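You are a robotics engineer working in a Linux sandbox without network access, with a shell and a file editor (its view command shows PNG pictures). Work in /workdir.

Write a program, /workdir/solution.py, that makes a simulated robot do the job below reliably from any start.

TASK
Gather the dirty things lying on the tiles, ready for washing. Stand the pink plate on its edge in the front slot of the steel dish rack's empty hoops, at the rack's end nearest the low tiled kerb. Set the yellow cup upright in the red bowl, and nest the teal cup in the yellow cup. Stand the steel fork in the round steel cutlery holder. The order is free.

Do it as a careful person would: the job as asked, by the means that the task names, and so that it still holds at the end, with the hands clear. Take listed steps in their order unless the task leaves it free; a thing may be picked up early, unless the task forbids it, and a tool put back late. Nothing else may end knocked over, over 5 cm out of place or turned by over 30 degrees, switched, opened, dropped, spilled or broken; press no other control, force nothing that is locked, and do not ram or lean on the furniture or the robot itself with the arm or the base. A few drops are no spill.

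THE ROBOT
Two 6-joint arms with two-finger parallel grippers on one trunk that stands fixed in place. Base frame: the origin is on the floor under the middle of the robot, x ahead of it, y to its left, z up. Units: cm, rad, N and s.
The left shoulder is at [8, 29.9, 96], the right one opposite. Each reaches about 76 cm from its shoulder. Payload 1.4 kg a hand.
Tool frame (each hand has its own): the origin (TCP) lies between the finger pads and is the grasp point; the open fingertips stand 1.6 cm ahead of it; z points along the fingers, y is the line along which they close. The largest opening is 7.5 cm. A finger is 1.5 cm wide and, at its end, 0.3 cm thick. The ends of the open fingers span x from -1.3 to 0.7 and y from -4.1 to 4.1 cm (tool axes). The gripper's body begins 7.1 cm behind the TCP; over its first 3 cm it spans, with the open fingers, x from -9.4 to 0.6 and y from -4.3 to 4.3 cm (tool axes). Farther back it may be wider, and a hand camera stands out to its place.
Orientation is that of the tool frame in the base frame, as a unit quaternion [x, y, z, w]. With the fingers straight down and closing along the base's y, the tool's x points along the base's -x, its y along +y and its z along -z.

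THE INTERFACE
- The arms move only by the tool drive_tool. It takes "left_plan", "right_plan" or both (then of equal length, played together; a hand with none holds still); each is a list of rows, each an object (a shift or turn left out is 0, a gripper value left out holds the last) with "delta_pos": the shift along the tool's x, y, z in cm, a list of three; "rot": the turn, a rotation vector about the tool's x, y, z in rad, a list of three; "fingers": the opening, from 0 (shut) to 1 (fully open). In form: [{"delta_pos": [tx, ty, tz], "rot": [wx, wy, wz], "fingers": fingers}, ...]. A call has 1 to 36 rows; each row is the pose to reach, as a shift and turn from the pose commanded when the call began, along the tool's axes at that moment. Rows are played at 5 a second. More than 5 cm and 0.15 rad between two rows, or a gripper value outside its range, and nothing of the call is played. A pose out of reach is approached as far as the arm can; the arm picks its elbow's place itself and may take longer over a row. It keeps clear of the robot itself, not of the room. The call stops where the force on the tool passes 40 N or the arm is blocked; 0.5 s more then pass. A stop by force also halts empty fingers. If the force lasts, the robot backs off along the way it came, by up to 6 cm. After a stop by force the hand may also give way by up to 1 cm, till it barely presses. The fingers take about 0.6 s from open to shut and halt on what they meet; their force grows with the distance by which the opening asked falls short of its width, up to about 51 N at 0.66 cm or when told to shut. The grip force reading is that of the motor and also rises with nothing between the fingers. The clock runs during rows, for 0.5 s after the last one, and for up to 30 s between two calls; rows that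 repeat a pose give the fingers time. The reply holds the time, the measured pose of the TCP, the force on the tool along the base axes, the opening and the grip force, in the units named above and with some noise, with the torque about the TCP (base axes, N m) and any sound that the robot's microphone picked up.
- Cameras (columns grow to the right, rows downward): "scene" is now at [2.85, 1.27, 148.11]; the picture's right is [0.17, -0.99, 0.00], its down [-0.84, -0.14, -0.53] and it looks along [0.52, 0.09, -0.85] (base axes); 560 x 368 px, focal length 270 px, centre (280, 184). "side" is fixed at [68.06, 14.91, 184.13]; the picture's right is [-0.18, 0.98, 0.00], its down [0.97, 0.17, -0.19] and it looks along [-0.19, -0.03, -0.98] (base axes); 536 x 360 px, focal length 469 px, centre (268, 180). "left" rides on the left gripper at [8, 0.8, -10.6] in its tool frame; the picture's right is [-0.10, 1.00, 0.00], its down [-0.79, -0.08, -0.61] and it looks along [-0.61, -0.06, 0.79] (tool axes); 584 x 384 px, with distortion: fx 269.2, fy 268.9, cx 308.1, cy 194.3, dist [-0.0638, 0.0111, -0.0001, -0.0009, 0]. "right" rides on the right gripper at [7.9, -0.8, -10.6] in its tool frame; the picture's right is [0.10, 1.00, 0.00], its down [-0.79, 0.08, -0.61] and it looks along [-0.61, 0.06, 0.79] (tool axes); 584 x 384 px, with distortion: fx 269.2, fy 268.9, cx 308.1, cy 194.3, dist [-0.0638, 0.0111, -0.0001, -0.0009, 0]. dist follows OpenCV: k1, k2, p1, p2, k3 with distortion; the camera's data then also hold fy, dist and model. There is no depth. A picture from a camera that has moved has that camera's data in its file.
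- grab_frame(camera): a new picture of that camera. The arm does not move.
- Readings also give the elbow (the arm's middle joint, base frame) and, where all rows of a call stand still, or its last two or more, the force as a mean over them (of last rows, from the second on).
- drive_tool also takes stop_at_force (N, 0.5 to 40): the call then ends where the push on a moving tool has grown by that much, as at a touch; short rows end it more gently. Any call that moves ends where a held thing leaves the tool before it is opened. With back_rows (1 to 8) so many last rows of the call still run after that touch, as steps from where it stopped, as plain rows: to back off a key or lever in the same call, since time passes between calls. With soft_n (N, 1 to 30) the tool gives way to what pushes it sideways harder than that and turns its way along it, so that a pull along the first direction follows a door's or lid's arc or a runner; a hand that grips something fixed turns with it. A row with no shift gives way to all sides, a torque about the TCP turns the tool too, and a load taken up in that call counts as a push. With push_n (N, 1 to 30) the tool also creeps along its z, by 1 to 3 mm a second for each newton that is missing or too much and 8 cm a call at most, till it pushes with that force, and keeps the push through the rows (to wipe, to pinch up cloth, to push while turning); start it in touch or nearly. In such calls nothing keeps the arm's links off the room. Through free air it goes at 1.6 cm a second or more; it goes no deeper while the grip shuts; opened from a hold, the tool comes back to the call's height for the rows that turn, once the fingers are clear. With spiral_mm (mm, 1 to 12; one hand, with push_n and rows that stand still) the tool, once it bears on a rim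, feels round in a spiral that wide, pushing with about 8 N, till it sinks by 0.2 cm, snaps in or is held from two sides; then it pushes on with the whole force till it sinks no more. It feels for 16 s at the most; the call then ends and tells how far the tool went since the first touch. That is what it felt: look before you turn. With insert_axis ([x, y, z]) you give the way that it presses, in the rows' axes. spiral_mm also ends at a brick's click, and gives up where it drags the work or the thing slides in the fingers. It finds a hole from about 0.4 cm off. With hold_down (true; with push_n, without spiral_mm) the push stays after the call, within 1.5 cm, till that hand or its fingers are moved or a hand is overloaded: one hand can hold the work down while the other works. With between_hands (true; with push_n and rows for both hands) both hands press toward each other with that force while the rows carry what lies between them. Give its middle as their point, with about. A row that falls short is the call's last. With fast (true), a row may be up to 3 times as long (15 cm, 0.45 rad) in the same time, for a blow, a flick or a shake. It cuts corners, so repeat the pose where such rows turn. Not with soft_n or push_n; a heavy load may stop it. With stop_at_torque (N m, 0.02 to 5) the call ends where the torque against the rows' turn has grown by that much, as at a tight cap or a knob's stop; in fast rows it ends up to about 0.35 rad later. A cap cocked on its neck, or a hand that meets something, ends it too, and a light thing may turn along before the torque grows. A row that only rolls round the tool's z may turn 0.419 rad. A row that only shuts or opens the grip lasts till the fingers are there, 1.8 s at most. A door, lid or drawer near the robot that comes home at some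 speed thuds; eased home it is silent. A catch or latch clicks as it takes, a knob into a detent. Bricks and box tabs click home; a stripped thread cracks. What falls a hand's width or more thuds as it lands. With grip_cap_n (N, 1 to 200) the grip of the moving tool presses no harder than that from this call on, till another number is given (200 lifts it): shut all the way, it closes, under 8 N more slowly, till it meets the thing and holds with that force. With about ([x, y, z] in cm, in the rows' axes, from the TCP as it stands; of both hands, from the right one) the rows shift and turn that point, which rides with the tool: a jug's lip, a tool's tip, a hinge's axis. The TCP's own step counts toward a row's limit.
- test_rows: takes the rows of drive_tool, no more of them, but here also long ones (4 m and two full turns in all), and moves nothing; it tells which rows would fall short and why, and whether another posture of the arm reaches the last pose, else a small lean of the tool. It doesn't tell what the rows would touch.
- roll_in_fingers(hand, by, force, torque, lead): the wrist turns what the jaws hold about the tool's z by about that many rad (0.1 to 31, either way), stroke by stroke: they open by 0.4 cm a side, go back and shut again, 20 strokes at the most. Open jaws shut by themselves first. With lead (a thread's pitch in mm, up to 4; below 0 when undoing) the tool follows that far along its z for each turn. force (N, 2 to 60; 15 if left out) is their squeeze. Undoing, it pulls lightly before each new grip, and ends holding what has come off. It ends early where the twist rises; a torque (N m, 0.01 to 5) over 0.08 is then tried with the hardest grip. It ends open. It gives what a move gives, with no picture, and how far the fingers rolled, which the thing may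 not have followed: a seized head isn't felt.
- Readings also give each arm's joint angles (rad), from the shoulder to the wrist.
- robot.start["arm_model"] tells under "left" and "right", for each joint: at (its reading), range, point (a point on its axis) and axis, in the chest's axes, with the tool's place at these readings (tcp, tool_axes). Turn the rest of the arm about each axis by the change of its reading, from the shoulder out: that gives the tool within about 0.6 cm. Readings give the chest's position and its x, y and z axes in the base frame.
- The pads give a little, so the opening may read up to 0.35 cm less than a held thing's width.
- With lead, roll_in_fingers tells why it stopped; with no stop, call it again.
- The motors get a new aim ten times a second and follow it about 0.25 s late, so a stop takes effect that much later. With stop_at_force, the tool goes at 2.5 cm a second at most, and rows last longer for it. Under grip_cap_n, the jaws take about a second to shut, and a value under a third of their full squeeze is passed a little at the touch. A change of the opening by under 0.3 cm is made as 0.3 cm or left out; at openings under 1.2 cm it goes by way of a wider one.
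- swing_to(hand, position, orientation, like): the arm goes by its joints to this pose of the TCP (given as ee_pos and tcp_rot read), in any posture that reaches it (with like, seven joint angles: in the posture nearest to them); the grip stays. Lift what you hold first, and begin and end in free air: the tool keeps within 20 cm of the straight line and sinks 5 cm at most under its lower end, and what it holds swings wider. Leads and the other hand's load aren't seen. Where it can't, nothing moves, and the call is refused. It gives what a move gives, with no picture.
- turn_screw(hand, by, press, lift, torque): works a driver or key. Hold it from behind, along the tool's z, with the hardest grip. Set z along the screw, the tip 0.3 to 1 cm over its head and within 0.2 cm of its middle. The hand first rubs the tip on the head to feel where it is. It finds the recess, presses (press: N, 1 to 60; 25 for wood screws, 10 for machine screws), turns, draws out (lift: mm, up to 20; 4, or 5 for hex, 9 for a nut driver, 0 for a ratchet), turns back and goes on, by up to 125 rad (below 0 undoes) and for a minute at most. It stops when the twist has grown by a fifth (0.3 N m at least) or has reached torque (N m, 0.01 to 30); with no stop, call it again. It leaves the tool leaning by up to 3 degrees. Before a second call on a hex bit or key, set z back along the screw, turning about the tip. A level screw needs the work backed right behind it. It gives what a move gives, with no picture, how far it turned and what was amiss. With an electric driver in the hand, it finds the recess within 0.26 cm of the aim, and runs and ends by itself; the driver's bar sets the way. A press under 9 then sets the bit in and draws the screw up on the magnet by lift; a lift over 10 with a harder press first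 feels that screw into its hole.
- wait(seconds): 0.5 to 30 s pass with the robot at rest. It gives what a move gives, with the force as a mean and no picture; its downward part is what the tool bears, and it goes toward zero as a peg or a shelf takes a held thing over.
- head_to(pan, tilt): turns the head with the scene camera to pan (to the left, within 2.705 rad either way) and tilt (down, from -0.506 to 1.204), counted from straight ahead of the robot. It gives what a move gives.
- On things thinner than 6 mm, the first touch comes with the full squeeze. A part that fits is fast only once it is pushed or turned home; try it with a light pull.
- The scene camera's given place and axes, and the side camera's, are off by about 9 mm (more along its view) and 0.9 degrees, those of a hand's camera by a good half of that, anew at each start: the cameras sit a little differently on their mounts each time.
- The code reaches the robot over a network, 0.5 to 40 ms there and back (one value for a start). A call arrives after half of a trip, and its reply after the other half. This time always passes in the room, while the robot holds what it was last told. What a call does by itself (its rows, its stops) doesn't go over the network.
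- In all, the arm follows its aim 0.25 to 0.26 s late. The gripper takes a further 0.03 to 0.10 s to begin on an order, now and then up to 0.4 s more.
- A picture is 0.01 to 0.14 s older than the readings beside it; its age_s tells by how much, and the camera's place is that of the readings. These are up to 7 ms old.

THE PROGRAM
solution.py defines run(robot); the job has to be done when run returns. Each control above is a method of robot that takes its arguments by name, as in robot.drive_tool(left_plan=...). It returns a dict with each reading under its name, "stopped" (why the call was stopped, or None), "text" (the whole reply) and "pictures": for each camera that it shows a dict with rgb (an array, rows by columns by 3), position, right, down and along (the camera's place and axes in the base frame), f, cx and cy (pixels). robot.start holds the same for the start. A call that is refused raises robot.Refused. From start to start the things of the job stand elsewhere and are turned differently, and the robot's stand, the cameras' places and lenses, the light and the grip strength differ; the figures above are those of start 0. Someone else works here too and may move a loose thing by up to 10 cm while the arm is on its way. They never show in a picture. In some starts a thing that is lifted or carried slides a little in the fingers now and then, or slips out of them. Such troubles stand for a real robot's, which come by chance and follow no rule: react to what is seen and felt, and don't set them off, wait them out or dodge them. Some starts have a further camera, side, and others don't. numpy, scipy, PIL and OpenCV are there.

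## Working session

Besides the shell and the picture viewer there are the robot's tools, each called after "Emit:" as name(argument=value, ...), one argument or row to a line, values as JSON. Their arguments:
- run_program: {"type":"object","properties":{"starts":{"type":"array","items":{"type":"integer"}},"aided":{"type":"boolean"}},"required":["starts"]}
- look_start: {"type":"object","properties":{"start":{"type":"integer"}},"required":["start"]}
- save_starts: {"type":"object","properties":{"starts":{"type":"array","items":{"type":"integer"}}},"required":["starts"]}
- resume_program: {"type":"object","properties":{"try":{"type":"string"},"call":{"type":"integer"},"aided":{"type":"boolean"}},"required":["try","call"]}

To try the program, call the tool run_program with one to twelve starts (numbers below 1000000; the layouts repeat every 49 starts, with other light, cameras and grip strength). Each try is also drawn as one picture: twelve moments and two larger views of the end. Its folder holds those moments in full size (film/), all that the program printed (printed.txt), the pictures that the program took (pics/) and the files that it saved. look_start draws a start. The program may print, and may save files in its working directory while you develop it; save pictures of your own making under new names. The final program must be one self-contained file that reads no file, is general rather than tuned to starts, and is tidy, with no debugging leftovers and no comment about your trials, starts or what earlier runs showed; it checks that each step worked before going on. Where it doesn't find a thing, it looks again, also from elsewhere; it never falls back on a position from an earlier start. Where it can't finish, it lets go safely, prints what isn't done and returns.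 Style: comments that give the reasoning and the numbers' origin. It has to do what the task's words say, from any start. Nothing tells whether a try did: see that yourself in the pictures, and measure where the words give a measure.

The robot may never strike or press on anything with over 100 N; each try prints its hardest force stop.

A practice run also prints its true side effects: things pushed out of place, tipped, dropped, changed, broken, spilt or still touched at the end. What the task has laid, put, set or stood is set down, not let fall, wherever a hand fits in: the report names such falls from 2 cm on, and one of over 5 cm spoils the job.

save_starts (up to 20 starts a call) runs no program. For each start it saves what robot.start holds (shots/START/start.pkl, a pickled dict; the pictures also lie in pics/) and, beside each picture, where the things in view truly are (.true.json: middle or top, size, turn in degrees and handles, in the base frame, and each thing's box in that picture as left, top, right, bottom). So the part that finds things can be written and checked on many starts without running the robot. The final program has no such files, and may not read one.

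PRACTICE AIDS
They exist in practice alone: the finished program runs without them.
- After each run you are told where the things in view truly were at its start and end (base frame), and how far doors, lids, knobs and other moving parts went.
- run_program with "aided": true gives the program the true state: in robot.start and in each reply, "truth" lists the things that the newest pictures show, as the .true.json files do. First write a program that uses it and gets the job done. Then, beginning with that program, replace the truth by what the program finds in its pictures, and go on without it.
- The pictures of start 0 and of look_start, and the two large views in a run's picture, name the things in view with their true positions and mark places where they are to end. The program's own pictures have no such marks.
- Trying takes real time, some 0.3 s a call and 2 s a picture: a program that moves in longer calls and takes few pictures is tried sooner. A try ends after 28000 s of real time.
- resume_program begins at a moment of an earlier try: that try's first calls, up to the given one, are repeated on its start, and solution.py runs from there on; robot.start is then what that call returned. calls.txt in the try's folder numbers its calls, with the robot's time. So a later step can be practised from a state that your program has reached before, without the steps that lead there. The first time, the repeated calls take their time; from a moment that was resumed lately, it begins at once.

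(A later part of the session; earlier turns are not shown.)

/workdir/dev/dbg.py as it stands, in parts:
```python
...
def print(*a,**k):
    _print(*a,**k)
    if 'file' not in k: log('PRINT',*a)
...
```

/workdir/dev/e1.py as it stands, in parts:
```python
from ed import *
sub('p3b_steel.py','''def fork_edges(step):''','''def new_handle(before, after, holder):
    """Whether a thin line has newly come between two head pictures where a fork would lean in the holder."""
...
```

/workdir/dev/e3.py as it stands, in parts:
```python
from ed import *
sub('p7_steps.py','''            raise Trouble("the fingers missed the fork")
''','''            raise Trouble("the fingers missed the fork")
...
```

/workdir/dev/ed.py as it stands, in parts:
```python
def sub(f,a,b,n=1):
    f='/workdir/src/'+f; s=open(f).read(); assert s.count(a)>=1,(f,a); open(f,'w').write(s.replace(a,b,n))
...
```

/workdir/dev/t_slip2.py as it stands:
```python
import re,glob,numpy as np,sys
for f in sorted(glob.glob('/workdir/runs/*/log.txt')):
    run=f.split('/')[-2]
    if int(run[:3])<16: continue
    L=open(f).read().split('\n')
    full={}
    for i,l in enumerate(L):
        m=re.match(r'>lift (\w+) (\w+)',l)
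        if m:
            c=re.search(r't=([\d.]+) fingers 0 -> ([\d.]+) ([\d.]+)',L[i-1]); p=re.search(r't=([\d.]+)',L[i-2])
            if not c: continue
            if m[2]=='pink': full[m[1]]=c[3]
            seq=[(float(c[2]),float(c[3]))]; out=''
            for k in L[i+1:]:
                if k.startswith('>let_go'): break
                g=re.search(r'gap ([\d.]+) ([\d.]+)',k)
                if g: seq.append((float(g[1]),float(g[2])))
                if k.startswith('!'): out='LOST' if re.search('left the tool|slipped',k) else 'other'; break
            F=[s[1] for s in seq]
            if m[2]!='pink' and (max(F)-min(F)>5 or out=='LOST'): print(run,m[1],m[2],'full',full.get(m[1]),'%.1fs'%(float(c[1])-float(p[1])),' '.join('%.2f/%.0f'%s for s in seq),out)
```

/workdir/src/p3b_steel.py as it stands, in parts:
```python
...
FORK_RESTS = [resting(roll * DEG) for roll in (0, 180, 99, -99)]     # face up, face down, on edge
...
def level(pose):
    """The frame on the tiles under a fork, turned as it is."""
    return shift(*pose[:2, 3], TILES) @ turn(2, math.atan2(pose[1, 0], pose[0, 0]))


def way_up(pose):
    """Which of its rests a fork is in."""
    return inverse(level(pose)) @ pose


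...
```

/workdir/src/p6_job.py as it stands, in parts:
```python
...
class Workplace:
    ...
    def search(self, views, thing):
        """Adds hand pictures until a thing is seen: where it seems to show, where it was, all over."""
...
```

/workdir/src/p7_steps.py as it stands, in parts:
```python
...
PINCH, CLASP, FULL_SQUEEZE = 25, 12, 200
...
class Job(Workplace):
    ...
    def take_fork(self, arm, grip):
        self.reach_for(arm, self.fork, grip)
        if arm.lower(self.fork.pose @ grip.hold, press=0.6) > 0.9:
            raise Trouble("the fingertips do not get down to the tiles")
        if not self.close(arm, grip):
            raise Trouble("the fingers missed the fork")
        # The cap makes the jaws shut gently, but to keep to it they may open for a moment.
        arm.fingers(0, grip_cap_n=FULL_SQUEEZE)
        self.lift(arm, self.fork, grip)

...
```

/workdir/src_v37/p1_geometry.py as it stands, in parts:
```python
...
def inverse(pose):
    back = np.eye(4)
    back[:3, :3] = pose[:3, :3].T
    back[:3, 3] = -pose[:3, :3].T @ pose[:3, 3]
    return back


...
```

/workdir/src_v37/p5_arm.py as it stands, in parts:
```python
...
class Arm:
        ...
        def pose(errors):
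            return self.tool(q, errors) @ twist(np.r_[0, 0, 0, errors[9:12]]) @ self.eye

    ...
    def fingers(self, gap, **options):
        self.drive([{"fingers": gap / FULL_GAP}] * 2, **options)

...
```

Emit:
run_program(
  starts=[327,198,170,196,39,61,232,20],
  aided=true,
)

```text
start 327: the program ran to its end; ended at 331 s after 151 calls; force stops 0; side effects: none; picture: runs/048_start327/film.png
truly, at the start (base frame, cm): pink plate middle [51.7, 30.9, 76.7], turned -77.0 degrees; left front plate slot top [82.4, 25.2, 84.5], turned -85.0 degrees; yellow cup middle [59.0, 9.9, 79.0], turned -85.0 degrees; dirty bowl top [30.9, 27.8, 76.0], turned 93.0 degrees; teal cup middle [47.8, 8.1, 79.0], turned -74.0 degrees; dirty cup top [59.0, 9.9, 75.6], turned -85.0 degrees; fork middle [32.4, 4.1, 76.1], turned -26.0 degrees; spoon holder top [54.2, -7.7, 75.4], turned -39.0 degrees; big wash pot middle [51.9, -40.4, 81.3], turned -98.0 degrees; red bowl middle [30.9, 27.8, 78.2], turned 93.0 degrees; steel wok turner middle [60.4, -35.9, 85.1], turned -153.0 degrees; steel spoon holder middle [54.2, -7.7, 80.8], turned -39.0 degrees
truly, at the end (base frame, cm): pink plate middle [51.7, 30.9, 76.7], turned -77.0 degrees; left front plate slot top [82.4, 25.2, 84.5], turned -85.0 degrees; yellow cup middle [59.0, 9.9, 79.0], turned -85.0 degrees; dirty bowl top [30.9, 27.8, 76.0], turned 93.0 degrees; teal cup middle [47.8, 8.1, 79.0], turned -74.0 degrees; dirty cup top [59.0, 9.9, 75.6], turned -85.0 degrees; fork middle [40.7, 0.1, 76.1], turned -55.0 degrees; spoon holder top [54.2, -7.7, 75.4], turned -39.0 degrees; steel spoon holder middle [54.2, -7.7, 80.8], turned -39.0 degrees; red bowl middle [30.9, 27.8, 78.2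], turned 93.0 degrees; blue scouring sponge middle [69.2, -7.2, 75.9]; steel wok turner middle [60.4, -35.9, 85.1], turned -153.0 degrees
the right arm was stopped: stopped in row 5 (right hand): the held thing left the tool; th
the right arm was stopped: stopped in row 5 (right hand): the held thing left the tool; th
Not done: 4 carries

start 198: the program ran to its end; ended at 219 s after 133 calls; force stops 0; side effects: none; picture: runs/048_start198/film.png
truly, at the start (base frame, cm): pink plate middle [54.7, -17.8, 76.7], turned 102.0 degrees; left front plate slot top [83.0, -26.8, 84.5], turned -92.0 degrees; yellow cup middle [58.0, -39.1, 79.0], turned -92.0 degrees; dirty bowl top [32.0, -12.3, 76.0], turned -98.0 degrees; teal cup middle [48.1, -42.1, 79.0], turned 76.0 degrees; dirty cup top [58.0, -39.1, 75.6], turned -92.0 degrees; fork middle [30.3, -51.7, 76.1], turned 110.0 degrees; spoon holder top [50.8, -62.5, 75.4], turned -154.0 degrees; red bowl middle [32.0, -12.3, 78.2], turned -98.0 degrees; sponge middle [50.4, 56.2, 76.6]; steel spoon holder middle [50.8, -62.5, 80.8], turned -154.0 degrees
truly, at the end (base frame, cm): pink plate middle [54.7, -17.8, 76.7], turned 102.0 degrees; left front plate slot top [83.0, -26.8, 84.5], turned -92.0 degrees; yellow cup middle [58.0, -39.1, 79.0], turned -92.0 degrees; dirty bowl top [32.0, -12.3, 76.0], turned -98.0 degrees; teal cup middle [48.1, -42.1, 79.0], turned 76.0 degrees; dirty cup top [58.0, -39.1, 75.6], turned -92.0 degrees; fork middle [30.7, -52.6, 76.1], turned 108.0 degrees; spoon holder top [50.8, -62.5, 75.4], turned -154.0 degrees; steel spoon holder middle [50.8, -62.5, 80.8], turned -154.0 degrees; big wash pot middle [44.9, -88.3, 81.3], turned -105.0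 degrees; steel wok turner middle [53.9, -84.8, 85.1], turned -160.0 degrees; blue scouring sponge middle [66.0, -57.4, 75.9]; sponge middle [50.4, 56.2, 76.6]
truly, parts that move: blue tap lever turns from 0 (shut) to 90 (open) degrees: 0 at the start, 0 to 0 on the way, 0 at the end
the fork has slipped from the fingers
the right arm was stopped: stopped in row 5 (right hand): the held thing left the tool; th
Not done: 5 carries

start 170: the program ran to its end; ended at 324 s after 149 calls; force stops 0; side effects: none; picture: runs/048_start170/film.png
truly, at the start (base frame, cm): pink plate middle [49.3, 25.8, 76.7], turned -87.0 degrees; left front plate slot top [78.2, 21.1, 84.5], turned -86.0 degrees; yellow cup middle [54.7, 6.2, 79.0], turned -86.0 degrees; dirty bowl top [25.8, 27.7, 76.0], turned 101.0 degrees; teal cup middle [44.8, 3.4, 79.0], turned 156.0 degrees; dirty cup top [54.7, 6.2, 75.6], turned -86.0 degrees; fork middle [26.7, -1.2, 76.1], turned 90.0 degrees; spoon holder top [50.6, -10.8, 75.4], turned -99.0 degrees; steel wok turner middle [55.6, -39.7, 85.1], turned -153.0 degrees; big wash pot middle [47.0, -44.1, 81.3], turned -99.0 degrees; steel spoon holder middle [50.6, -10.8, 80.8], turned -99.0 degrees; red bowl middle [25.8, 27.7, 78.2], turned 101.0 degrees; blue scouring sponge middle [64.6, -11.1, 75.9]
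truly, at the end (base frame, cm): pink plate middle [49.3, 25.8, 76.7], turned -87.0 degrees; left front plate slot top [78.2, 21.1, 84.5], turned -86.0 degrees; yellow cup middle [54.7, 6.2, 79.0], turned -86.0 degrees; dirty bowl top [25.8, 27.7, 76.0], turned 101.0 degrees; teal cup middle [44.8, 3.4, 79.0], turned 156.0 degrees; dirty cup top [54.7, 6.2, 75.6], turned -86.0 degrees; fork middle [36.4, -3.6, 76.1], turned -56.0 degrees; spoon holder top [50.7, -10.8, 75.4], turned -98.0 degrees; steel spoon holder middle [50.7, -10.8, 80.8], turned -98.0 degrees; red bowl middle [25.8, 27.7, 78.2], turned 101.0 degrees; blue scouring sponge middle [64.6, -11.1, 75.9]
the left arm was stopped: stopped in row 10 (left hand): the held thing left the tool; the
the right arm was stopped: stopped in row 10 (right hand): the held thing left the tool; t
Not done: 4 carries

start 196: the program ran to its end; ended at 130 s after 48 calls; force stops 0; side effects: none; picture: runs/048_start196/film.png
truly, at the start (base frame, cm): pink plate middle [45.9, 31.4, 76.7], turned -47.0 degrees; left front plate slot top [72.2, 46.6, 84.5], turned -47.0 degrees; yellow cup middle [63.2, 20.2, 79.0], turned -47.0 degrees; dirty bowl top [27.0, 19.3, 76.0], turned -37.0 degrees; teal cup middle [53.2, 13.5, 79.0], turned -90.0 degrees; dirty cup top [63.2, 20.2, 75.6], turned -47.0 degrees; fork middle [55.3, -11.5, 76.1], turned 115.0 degrees; spoon holder top [69.0, 5.0, 75.4], turned -97.0 degrees; red bowl middle [27.0, 19.3, 78.2], turned -37.0 degrees; plaster chip middle [29.6, 84.7, 75.1], turned 23.0 degrees
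truly, at the end (base frame, cm): pink plate middle [45.9, 31.4, 76.7], turned -47.0 degrees; left front plate slot top [72.2, 46.6, 84.5], turned -47.0 degrees; yellow cup middle [63.2, 20.2, 79.0], turned -47.0 degrees; dirty bowl top [27.0, 19.3, 76.0], turned -37.0 degrees; teal cup middle [53.2, 13.5, 79.0], turned -90.0 degrees; dirty cup top [63.2, 20.2, 75.6], turned -47.0 degrees; fork middle [55.3, -11.5, 76.1], turned 115.0 degrees; spoon holder top [69.0, 5.0, 75.4], turned -97.0 degrees; red bowl middle [27.0, 19.3, 78.2], turned -37.0 degrees
the right arm cannot reach
no arm can take the fork and bring it to its place
no arm can take the fork and bring it to its place
no arm can take the fork and bring it to its place
no arm can take the fork and bring it to its place
no arm can take the fork and bring it to its place
no arm can take the fork and bring it to its place
Not done: 0 carries

start 39: the program ran to its end; ended at 102 s after 41 calls; force stops 0; side effects: none; picture: runs/048_start39/film.png
truly, at the start (base frame, cm): pink plate middle [50.8, 6.3, 76.7], turned -97.0 degrees; left front plate slot top [76.1, -1.2, 84.5], turned -97.0 degrees; yellow cup middle [46.8, -13.5, 79.0], turned -99.0 degrees; dirty bowl top [28.6, 16.3, 76.0], turned 145.0 degrees; teal cup middle [36.1, -8.4, 79.0], turned -107.0 degrees; dirty cup top [46.8, -13.5, 75.6], turned -99.0 degrees; fork middle [20.5, -18.4, 76.1], turned 79.0 degrees; spoon holder top [42.3, -26.3, 75.4], turned -8.0 degrees; red bowl middle [28.6, 16.3, 78.2], turned 145.0 degrees; steel spoon holder middle [42.3, -26.3, 80.8], turned -8.0 degrees
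truly, at the end (base frame, cm): pink plate middle [50.8, 6.3, 76.7], turned -97.0 degrees; left front plate slot top [76.1, -1.2, 84.5], turned -97.0 degrees; yellow cup middle [46.8, -13.5, 79.0], turned -99.0 degrees; dirty bowl top [28.6, 16.3, 76.0], turned 145.0 degrees; teal cup middle [36.1, -8.4, 79.0], turned -107.0 degrees; dirty cup top [46.8, -13.5, 75.6], turned -99.0 degrees; fork middle [20.5, -18.4, 76.1], turned 79.0 degrees; spoon holder top [42.3, -26.3, 75.4], turned -8.0 degrees; steel wok turner middle [42.3, -56.6, 85.1], turned -164.0 degrees; big wash pot middle [33.0, -59.3, 81.3], turned -110.0 degrees; steel spoon holder middle [42.3, -26.3, 80.8], turned -8.0 degrees; red bowl middle [28.6, 16.3, 78.2], turned 145.0 degrees; white soap tub middle [29.3, -88.5, 107.6], turned 11.0 degrees
the right arm is held off the robot's own body
no arm can take the fork and bring it to its place
no arm can take the fork and bring it to its place
no arm can take the fork and bring it to its place
no arm can take the fork and bring it to its place
no arm can take the fork and bring it to its place
no arm can take the fork and bring it to its place
Not done: 0 carries

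start 61: the program ran to its end; ended at 112 s after 37 calls; force stops 0; side effects: none; picture: runs/048_start61/film.png
truly, at the start (base frame, cm): pink plate middle [44.6, 38.9, 76.7], turned -45.0 degrees; left front plate slot top [70.2, 55.1, 84.5], turned -45.0 degrees; yellow cup middle [60.8, 25.8, 79.0], turned -49.0 degrees; dirty bowl top [32.4, 21.3, 76.0], turned 137.0 degrees; teal cup middle [51.1, 20.0, 79.0], turned 149.0 degrees; dirty cup top [60.8, 25.8, 75.6], turned -49.0 degrees; fork middle [59.7, -0.6, 76.1], turned -150.0 degrees; spoon holder top [66.6, 15.7, 75.4], turned -45.0 degrees; red bowl middle [32.4, 21.3, 78.2], turned 137.0 degrees
truly, at the end (base frame, cm): pink plate middle [44.6, 38.9, 76.7], turned -45.0 degrees; left front plate slot top [70.2, 55.1, 84.5], turned -45.0 degrees; yellow cup middle [60.8, 25.8, 79.0], turned -49.0 degrees; dirty bowl top [32.4, 21.3, 76.0], turned 137.0 degrees; teal cup middle [51.1, 20.0, 79.0], turned 149.0 degrees; dirty cup top [60.8, 25.8, 75.6], turned -49.0 degrees; fork middle [59.7, -0.6, 76.1], turned -150.0 degrees; spoon holder top [66.6, 15.7, 75.4], turned -45.0 degrees; red bowl middle [32.4, 21.3, 78.2], turned 137.0 degrees
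no arm can take the fork and bring it to its place
no arm can take the fork and bring it to its place
no arm can take the fork and bring it to its place
no arm can take the fork and bring it to its place
no arm can take the fork and bring it to its place
no arm can take the fork and bring it to its place
no arm can take the fork and bring it to its place
Not done: 0 carries

start 232: the program ran to its end; ended at 260 s after 138 calls; force stops 0; side effects: none; picture: runs/048_start232/film.png
truly, at the start (base frame, cm): pink plate middle [49.2, 11.8, 76.7], turned 7.0 degrees; left front plate slot top [74.7, 6.3, 84.5], turned -91.0 degrees; yellow cup middle [49.9, -6.5, 79.0], turned -91.0 degrees; dirty bowl top [26.2, 16.8, 76.0], turned -100.0 degrees; teal cup middle [36.3, -7.3, 79.0], turned -57.0 degrees; dirty cup top [49.9, -6.5, 75.6], turned -91.0 degrees; fork middle [26.5, -26.5, 76.1], turned -12.0 degrees; steel spoon holder middle [44.6, -23.6, 80.8], turned 178.0 degrees; red bowl middle [26.2, 16.8, 78.2], turned -100.0 degrees; blue scouring sponge middle [58.2, -24.6, 75.9]; steel wok turner middle [46.5, -52.2, 85.1], turned -159.0 degrees; big wash pot middle [37.6, -55.8, 81.3], turned -104.0 degrees; small white bowl middle [74.1, -19.3, 92.6], turned 10.0 degrees; mint green pan middle [72.8, -18.6, 88.8], turned 151.0 degrees; blue bowl middle [80.0, -29.9, 94.7], turned -16.0 degrees; wooden spatula middle [79.7, -11.3, 84.6], turned -178.0 degrees
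truly, at the end (base frame, cm): pink plate middle [49.2, 11.8, 76.7], turned 7.0 degrees; left front plate slot top [74.7, 6.3, 84.5], turned -91.0 degrees; yellow cup middle [49.9, -6.5, 79.0], turned -91.0 degrees; dirty bowl top [26.2, 16.8, 76.0], turned -100.0 degrees; teal cup middle [36.3, -7.3, 79.0], turned -57.0 degrees; dirty cup top [49.9, -6.5, 75.6], turned -91.0 degrees; fork middle [31.2, -15.3, 76.1], turned -64.0 degrees; steel spoon holder middle [44.6, -23.6, 80.8], turned 178.0 degrees; red bowl middle [26.2, 16.8, 78.2], turned -100.0 degrees; blue scouring sponge middle [58.2, -24.6, 75.9]
truly, parts that move: blue tap lever turns from 0 (shut) to 90 (open) degrees: 0 at the start, 0 to 0 on the way, 0 at the end
Not done: 5 carries

start 20: the program crashed; ended at 467 s after 186 calls; force stops 0; side effects: spoon holder tipped; spoon holder was pushed out of place; picture: runs/048_start20/film.png
truly, at the start (base frame, cm): pink plate middle [55.8, 20.2, 76.7], turned 96.0 degrees; left front plate slot top [81.7, 18.0, 84.5], turned -84.0 degrees; yellow cup middle [58.7, 2.2, 79.0], turned -84.0 degrees; dirty bowl top [31.2, 6.0, 76.0], turned 7.0 degrees; teal cup middle [46.1, -0.4, 79.0], turned 20.0 degrees; dirty cup top [58.7, 2.2, 75.6], turned -84.0 degrees; fork middle [36.3, -21.5, 76.1], turned -44.0 degrees; spoon holder top [54.0, -10.4, 75.4], turned -84.0 degrees; red bowl middle [31.2, 6.0, 78.2], turned 7.0 degrees; steel spoon holder middle [54.0, -10.4, 80.8], turned -84.0 degrees
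truly, at the end (base frame, cm): pink plate middle [55.8, 20.2, 76.7], turned 96.0 degrees; left front plate slot top [81.7, 18.0, 84.5], turned -84.0 degrees; yellow cup middle [58.7, 2.2, 79.0], turned -84.0 degrees; dirty bowl top [31.2, 6.0, 76.0], turned 7.0 degrees; teal cup middle [46.1, -0.4, 79.0], turned 20.0 degrees; dirty cup top [58.7, 2.2, 75.6], turned -84.0 degrees; fork middle [37.5, -21.8, 76.1], turned -43.0 degrees; spoon holder top [56.1, -11.6, 79.7], turned -59.0 degrees; big wash pot middle [52.8, -48.3, 81.3], turned -97.0 degrees
truly, parts that move: blue tap lever turns from 0 (shut) to 90 (open) degrees: 0 at the start, 0 to 0 on the way, 0 at the end
looking: the right arm is held off the robot's own body
Traceback (most recent call last):
  File "solution.py", line 2139, in run
    try: _run(robot)
         ~~~~^^^^^^^
  File "solution.py", line 2055, in run
    undone = Job(robot).work()
  File "solution.py", line 2166, in _work
    try: self.stand_fork()
         ~~~~~~~~~~~~~~~^^
  File "solution.py", line 2101, in g
    try: r=f(self,*a,**k)
           ~^^^^^^^^^^^^^
  File "solution.py", line 2003, in stand_fork
    effort, inside = least(self.holder_options(arm, grip.held, end))
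                     ~~~~~^^^^^^^^^^^^^^^^^^^^^^^^^^^^^^^^^^^^^^^^^^
  File "solution.py", line 1550, in least
    return min(options, key=lambda option: option[0], default=(math.inf,))
  File "solution.py", line 1921, in holder_options
    down = self.holder.pose @ inside
           ~~~~~~~~~~~~~~~~~^~~~~~~~
ValueError: matmul: Input operand 0 does not have enough dimensions (has 0, gufunc core with signature (n?,k),(k,m?)->(n?,m?) requires 1)
```

```bash
cd /workdir; grep -n "TRUE steel" runs/048_start20/log.txt | cut -c1-150; n=$(grep -n "TRUE steel" runs/048_start20/log.txt | sed -n 2p | cut -d: -f1); sed -n "$((n-32)),$((n+6))p" runs/048_start20/log.txt | cut -c1-200; cd dev; sed -i 's/<16: continue/<int(sys.argv[1]): continue/; s/(max(F)-min(F)>5 or out==.LOST.)/(m[2]=="fork" or out)/' t_slip2.py; python3 t_slip2.py 48
```

```text
18:      TRUE steel spoon holder [-31.26 -23.97  80.8 ] tilt 0 yaw -91 [75.0, 86.5] 
189:      TRUE steel spoon holder [-29.62 -22.85  80.8 ] tilt 0 yaw -93 [75.0, 86.5] 
227:      TRUE steel spoon holder [-29.2 -22.7  80.8] tilt 0 yaw -92 [75.0, 86.5] 
247:      TRUE steel spoon holder [-34.02 -27.88  79.8 ] tilt 88 yaw -66 [72.9, 86.8] 
   t=178.4 right 7 rows at [-51.67 -31.2   76.87] err [ 0.  -0.1  0.4] 0.8 deg F [-1.3 -1.9  5.7] gap 0.9 55.1 slack 0.49  
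>let_go right 
   t=180.0 fingers 3.4 -> 3.39 0.1 [-51.64 -31.25  76.92] F [ 0.  -0.1 -0.2]  
>back_out
   t=181.5 right 5 rows at [-54.25 -29.26  81.1 ] err [-0.4  -0.46 -0.83] 2.0 deg F [ 1.6 -0.4 -3.3] gap 3.39 0.1 slack 0.64  
   t=182.2 right 1 rows at [-53.77 -28.71  82.07] err [0.08 0.09 0.14] 0.5 deg F [ 1.3 -0.3 -3.5] gap 3.39 0.0 slack 0.64  
>back_out
   t=183.9 right 6 rows at [-55.86 -26.39  86.98] err [ 0.16 -0.11 -0.09] 0.3 deg F [-0.7  0.2 -3.8] gap 3.39 0.1 slack 0.77  
>survey
   t=191.7 right 31 rows at [-68.6  -55.79 102.08] err [-0.13  0.02 -0.06] 0.3 deg F [ 0.1  0.6 -2. ] gap 3.39 0.1 slack 0.09  
      TRUE fork [-49.5  -32.96  76.1 ] tilt 0 yaw -49 [75.0, 77.2] 
  overview 17
     red bowl ([-51.6, -6.6, 75.0], 0, 0) 
     teal cup ([-37.4, -14.5, 75.0], 21, 0) 
     yellow cup ([-24.5, -13.2, 75.0], -8, 0) 
     pink plate ([-26.0, 4.8, 75.0], 1, 0) 
     cutlery holder ([-30.4, -25.2, 75.0], 0, 0) 
     fork ([-49.6, -33.8, 77.5], -49, 12) 
>stand_fork
>reach_for right fork 
   t=200.5 right 31 rows at [-49.74 -33.67  83.39] err [-0.15  0.12 -0.11] 0.4 deg F [-1.7 -2.6  3.3] gap 3.07 0.0 slack 0.34  
  look 18 right sd 0.12
>refit  fork
     -> [-49.25 -33.84  77.46] -48
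   t=202.3 right 5 rows at [-52.1  -30.64  79.02] err [ 0.03 -0.01 -0.08] 0.6 deg F [0.4 1.  0.1] gap 3.07 0.0 slack 0.49  
   t=203.6 right 4 rows at [-52.03 -30.69  76.79] err [ 0.1  -0.05  0.9 ] 1.7 deg F [-3.  -0.1 10.3] gap 3.07 0.4 slack 0.50  
   t=205.9 fingers 0 -> 0.93 29.6 [-52.07 -30.81  76.76] F [-2.9  0.1  8.9]  
   t=206.8 fingers 0 -> 0.9 55.4 [-52.07 -30.81  76.76] F [-3.2 -0.3  8.3]  
>lift right fork 
   t=208.4 right 5 rows at [-52.32 -31.11  80.46] err [-0.26 -0.3  -1.3 ] 1.9 deg F [-0.7 -0.1 -2.9] gap 0.9 54.8 slack 0.49  
   t=214.7 right 26 rows at [-29.8  -25.28 103.41] err [-0.35 -0.07  0.1 ] 0.9 deg F [-6.  -3.  -2.2] gap 0.9 55.0 slack 0.78  
      TRUE fork [-29.31 -23.69  98.5 ] tilt 98 yaw -1 [88.7, 108.3]   IN HAND est-true [-2.03 -1.6   0.62] est tilt 85
      TRUE steel spoon holder [-29.62 -22.85  80.8 ] tilt 0 yaw -93 [75.0, 86.5] 
  overview 19
!stand_fork: ok
>recover
   t=216.2 right 5 rows at [-29.55 -25.18 107.58] err [ 0.25  0.1  -0.83] 0.5 deg F [-0.5 -0.8 -3.6] gap 0.9 54.5 slack 0.69  
   t=221.8 right 25 rows at [-51.07 -30.17  81.22] err [1.   0.65 0.47] 2.6 deg F [1.5 1.3 0.7] gap 0.9 55.1 slack 0.50  
   t=223.7 right 7 rows at [-52.12 -30.99  76.84] err [-0.05 -0.17  0.38] 0.7 deg F [-1.3 -1.2  5.9] gap 0.9 54.9 slack 0.50  
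048_start170 left fork full None 0.9s 0.80/37 0.80/37 0.80/37 other
048_start170 left fork full None 0.9s 0.76/40 0.76/40 0.00/40 LOST
048_start170 right fork full None 0.9s 0.76/39 0.76/38 0.76/38 other
048_start170 right fork full None 0.9s 0.76/38 0.76/38 0.76/38 other
048_start170 right fork full None 1.0s 0.76/39 0.76/39 0.00/40 LOST
048_start170 right fork full None 0.9s 0.64/23 0.64/24 0.64/22 0.64/22 
048_start170 right fork full None 0.9s 0.80/29 0.80/29 0.80/29 other
048_start198 right fork full None 0.9s 0.78/41 0.77/41 0.77/40 other
048_start198 right fork full None 0.9s 0.77/41 0.90/0 LOST
048_start198 right fork full None 0.9s 0.77/42 0.77/42 0.76/42 other
048_start198 right fork full None 0.9s 0.80/25 0.00/0 LOST
048_start198 right fork full None 0.9s 0.76/41 0.76/41 0.76/40 other
048_start198 right fork full None 0.9s 0.80/22 0.80/22 0.78/22 other
048_start198 right fork full None 0.9s 0.77/42 0.77/41 0.77/42 other
048_start20 right fork full None 0.9s 0.77/28 0.77/28 0.77/28 other
048_start20 right fork full None 0.9s 0.90/36 0.90/36 0.90/36 other
048_start20 right fork full None 1.0s 0.90/55 0.90/55 0.90/55 other
048_start20 right fork full None 0.9s 0.90/55 0.90/55 0.90/55 other
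048_start20 right fork full None 0.9s 0.90/55 0.90/55 0.90/55 other
048_start20 right fork full None 0.9s 0.93/55 0.93/55 0.93/55 other
048_start232 right fork full None 0.9s 0.87/23 0.65/11 0.65/12 0.65/12 
048_start232 right fork full None 0.9s 0.90/30 0.90/30 0.90/30 other
048_start232 right fork full None 0.9s 0.92/50 0.90/50 0.90/50 other
048_start232 right fork full None 0.9s 0.63/47 0.61/46 0.61/46 0.61/46 
048_start232 right fork full None 0.9s 0.89/50 0.89/50 0.89/50 other
048_start232 right fork full None 0.9s 0.89/30 0.89/30 0.89/30 other
048_start232 right fork full None 0.9s 0.96/50 0.96/50 0.96/50 other
048_start327 right fork full None 0.9s 0.78/42 0.78/42 0.75/41 other
048_start327 right fork full None 0.9s 0.75/26 0.00/45 LOST
048_start327 right fork full None 1.0s 0.75/44 0.75/44 0.75/43 other
048_start327 right fork full None 1.0s 0.78/21 0.78/21 0.75/21 other
048_start327 right fork full None 0.9s 0.81/33 0.00/40 LOST
048_start327 left fork full None 1.0s 0.64/23 0.64/22 0.61/22 0.61/22 
048_start327 right fork full None 0.9s 0.75/45 0.75/46 0.75/46 other
```

View /workdir/runs/048_start20/film.png

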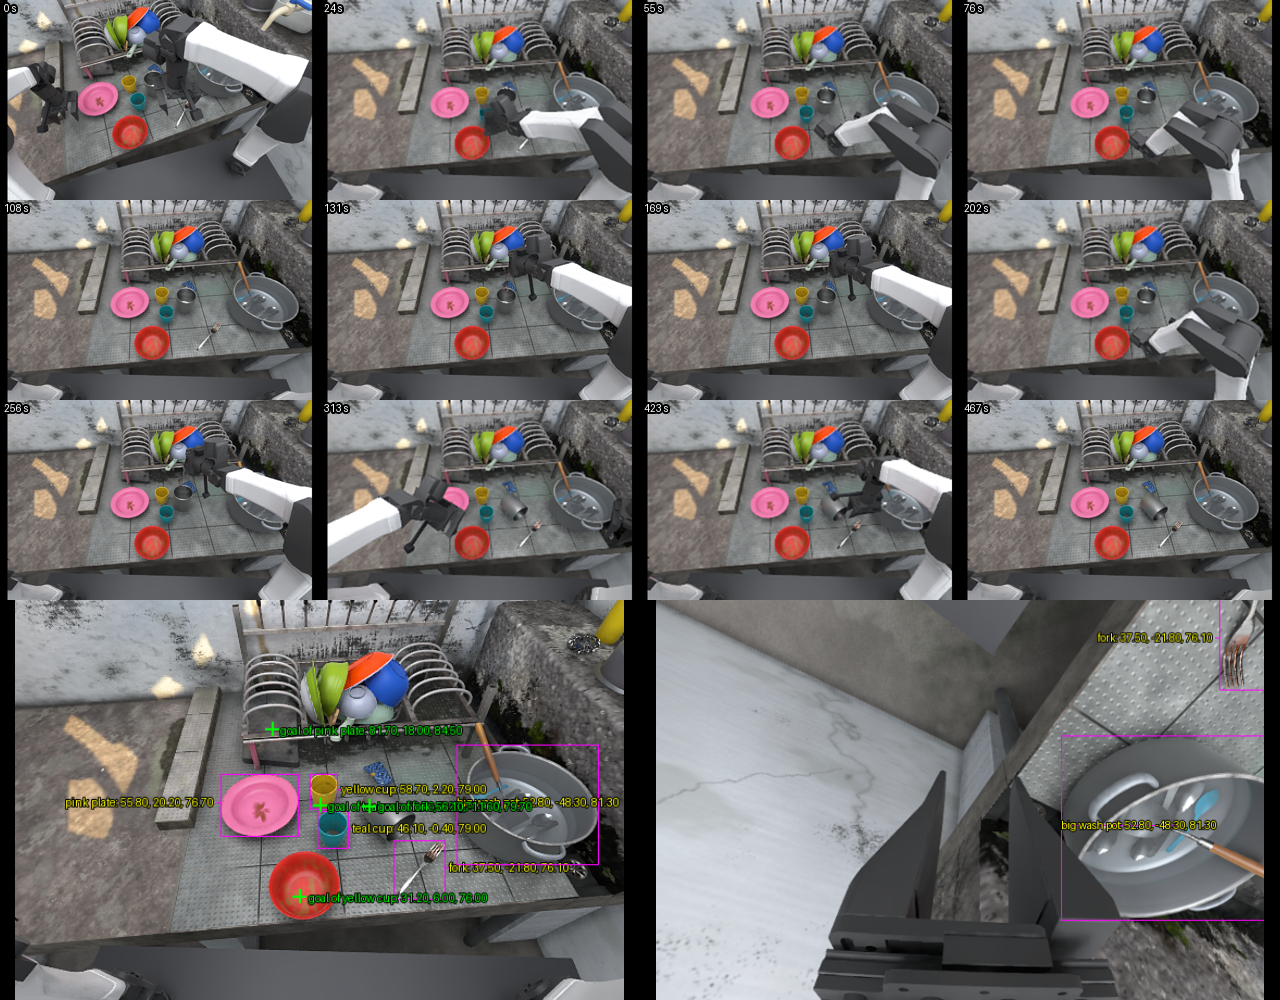

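```bash
cd /workdir/dev; cat > e4.py <<'E'
from ed import *
sub('p7_steps.py','''        # The cap makes the jaws shut gently, but to keep to it they may open for a moment.
        arm.fingers(0, grip_cap_n=FULL_SQUEEZE)
''','')
sub('p3b_steel.py','''    """Which of its rests a fork is in."""
    return inverse(level(pose)) @ pose
''','''    """The one of its rests that a fork at this pose is nearest to."""
    return max(FORK_RESTS, key=lambda rest: rest[2, :3] @ pose[2, :3])
''')
E
python3 e4.py; grep -n "way_up" ../src/*.py; grep -h "TRUE fork.*IN HAND" ../runs/0[23]*/log.txt ../runs/040*/log.txt | python3 -c "
import sys,re,numpy as np
R=[]
for l in sys.stdin:
    m=re.search(r'tilt (\d+) .*?\[([\d.]+), [\d.]+\].*est-true \[(.*?)\] est tilt (\d+)',l); d=np.array(m[3].split(),float); R.append((int(m[1])-int(m[4]),float(m[2]),np.hypot(*d[:2]),d[2]))
R=np.array(R); print(len(R)); print(np.percentile(R,[0,2,10,50,90,98,100],axis=0).round(1))"; for f in ../runs/0[23]*/log.txt ../runs/040*/log.txt; do n=$(grep -c "TRUE steel" $f); if [ $n -gt 1 ]; then echo $f; grep "TRUE steel" $f | cut -c30-90; fi; done
```

```text
../src/p3b_steel.py:72:def way_up(pose):
../src/p6_job.py:193:        last = FORK_RESTS[0] if self.fork.pose is None else way_up(self.fork.pose)
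../src/p7_steps.py:184:            pose, score = fit_fork(view, thing.pose, way_up(thing.pose))
../src/p7_steps.py:509:        fork, rest, ways = self.fork, way_up(self.fork.pose), []
../src/p7_steps.py:562:        rest = way_up(fork.pose)
69
[[-4.  88.2  0.1 -1.2]
 [-3.  88.5  0.3 -0.7]
 [-1.  88.8  0.5 -0.4]
 [ 1.  89.6  1.2  0. ]
 [ 4.2 90.5  2.3  0.4]
 [ 6.  91.   2.7  0.7]
 [ 6.  92.   3.   0.8]]
../runs/026_start16/log.txt
 [-31.68 -25.92  80.8 ] tilt 0 yaw -90 [75.0, 86.5] 
 [-31.95 -20.8   80.8 ] tilt 0 yaw -94 [75.0, 86.5] 
 [-35.52  -7.94  80.8 ] tilt 1 yaw -86 [75.0, 86.7] 
 [-36.03  -6.6   80.8 ] tilt 0 yaw -89 [75.0, 86.5] 
 [-36.85  -5.25  80.8 ] tilt 0 yaw -95 [75.0, 86.5] 
 [-37.05  -5.33  80.8 ] tilt 0 yaw -95 [75.0, 86.5] 
../runs/026_start17/log.txt
 [-29.31 -32.03  80.8 ] tilt 0 yaw 94 [75.0, 86.5] 
 [-29.24 -32.1   80.8 ] tilt 0 yaw 94 [75.0, 86.5] 
../runs/029_start100/log.txt
 [-32.16 -36.28  80.8 ] tilt 0 yaw -152 [75.0, 86.5] 
 [-32.06 -36.17  80.8 ] tilt 0 yaw -151 [75.0, 86.5] 
../runs/029_start103/log.txt
 [-29.76 -26.98  80.8 ] tilt 0 yaw -57 [75.0, 86.5] 
 [-29.69 -26.91  80.8 ] tilt 0 yaw -56 [75.0, 86.5] 
../runs/029_start99/log.txt
 [-31.79 -33.91  80.8 ] tilt 0 yaw -4 [75.0, 86.5] 
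 [-31.69 -33.92  80.8 ] tilt 0 yaw -4 [75.0, 86.5] 
../runs/030_start147/log.txt
 [-28.22 -26.94  80.8 ] tilt 0 yaw -140 [75.0, 86.5] 
 [-28.23 -26.65  80.8 ] tilt 0 yaw -139 [75.0, 86.5] 
../runs/030_start170/log.txt
 [-30.47 -30.49  80.8 ] tilt 0 yaw -103 [75.0, 86.5] 
 [-30.82 -29.86  80.8 ] tilt 0 yaw -100 [75.0, 86.5] 
../runs/033_start196/log.txt
 [-29.58 -27.96  80.8 ] tilt 0 yaw -140 [75.0, 86.5] 
 [-29.6  -27.68  80.8 ] tilt 0 yaw -139 [75.0, 86.5] 
../runs/033_start202/log.txt
 [-30.33 -37.43  80.8 ] tilt 0 yaw -171 [75.0, 86.5] 
 [-30.86 -36.95  80.8 ] tilt 0 yaw -171 [75.0, 86.5] 
../runs/037_start208/log.txt
 [-29.87 -25.66  80.8 ] tilt 0 yaw -91 [75.0, 86.5] 
 [-29.88 -25.81  80.8 ] tilt 0 yaw -91 [75.0, 86.5] 
```

```bash
cd /workdir; ls; ls src dev; cat dev/build.sh; wc -l src/*.py
```

```text
a.png
b.png
dev
dump.py
m0.png
m1.png
m2.png
m3.png
pics
runs
shots
solution.py
solution_v29.py
src
src_v14
src_v17
src_v19
src_v25
src_v29
src_v37
start0
t.py
t2.py
dev:
__pycache__
base.py
build.sh
c_cups.py
c_exit.py
c_seat.py
data.py
dbg.py
e1.py
e2.py
e3.py
e4.py
e_cup.py
e_drop.py
e_fork.py
e_fork2.py
e_guard.py
e_plate1.py
e_plate2.py
e_push.py
e_top.py
ed.py
fake.py
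fk.pkl
fkfit.pkl
fkpar.npy
flex.pkl
forkloop.py
fres.pkl
fset.py
herr.pkl
hold.pkl
hset.py
lib.py
mont.py
mv.py
pile.pkl
reg.py
resume.py
stand.pkl
t2.py
t3.py
t4.py
t_34.py
t_a.py
t_b.py
t_c.py
t_cal.py
t_clue.py
t_crop.py
t_crop2.py
t_crop3.py
t_cupv.py
t_f18.py
t_fh.py
t_fit.py
t_fit2.py
t_fk.py
t_fk2.py
t_fk3.py
t_fk4.py
t_fk5.py
t_fk6.py
t_fland.py
t_flex.py
t_flex2.py
t_fork.py
t_fork2.py
t_fs.py
t_fs2.py
t_fs3.py
t_geom.py
t_grips.py
t_guard.py
t_guard2.py
t_guard3.py
t_h2.py
t_h3.py
t_hold.py
t_ih.py
t_ih2.py
t_land.py
t_margin.py
t_move.py
t_moved.py
t_nest.py
t_noway.py
t_noway2.py
t_park.py
t_pile.py
t_pile2.py
t_pile3.py
t_pile4.py
t_pl.py
t_pl2.py
t_plan.py
t_q.py
t_room.py
t_sf.py
t_shape.py
t_shape2.py
t_shelf.py
t_slip.py
t_slip2.py
t_sp.py
t_st.py
t_stand.py
t_stand2.py
t_stand3.py
t_steel.py
t_steel2.py
t_v.py
t_v2.py
t_v3.py
t_x.py
t_y.py
t_z.py

src:
p1_geometry.py
p2_room.py
p3_things.py
p3b_steel.py
p4_space.py
p5_arm.py
p6_job.py
p7_steps.py
#!/bin/bash
# usage: build.sh [extra files]
cd /workdir; cat src/p[0-9]*.py "$@" > solution.py; python3 -c "import ast;ast.parse(open('solution.py').read())"; wc -l solution.py
   216 src/p1_geometry.py
   186 src/p2_room.py
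   164 src/p3_things.py
   210 src/p3b_steel.py
    70 src/p4_space.py
   285 src/p5_arm.py
   304 src/p6_job.py
   621 src/p7_steps.py
  2056 total
```

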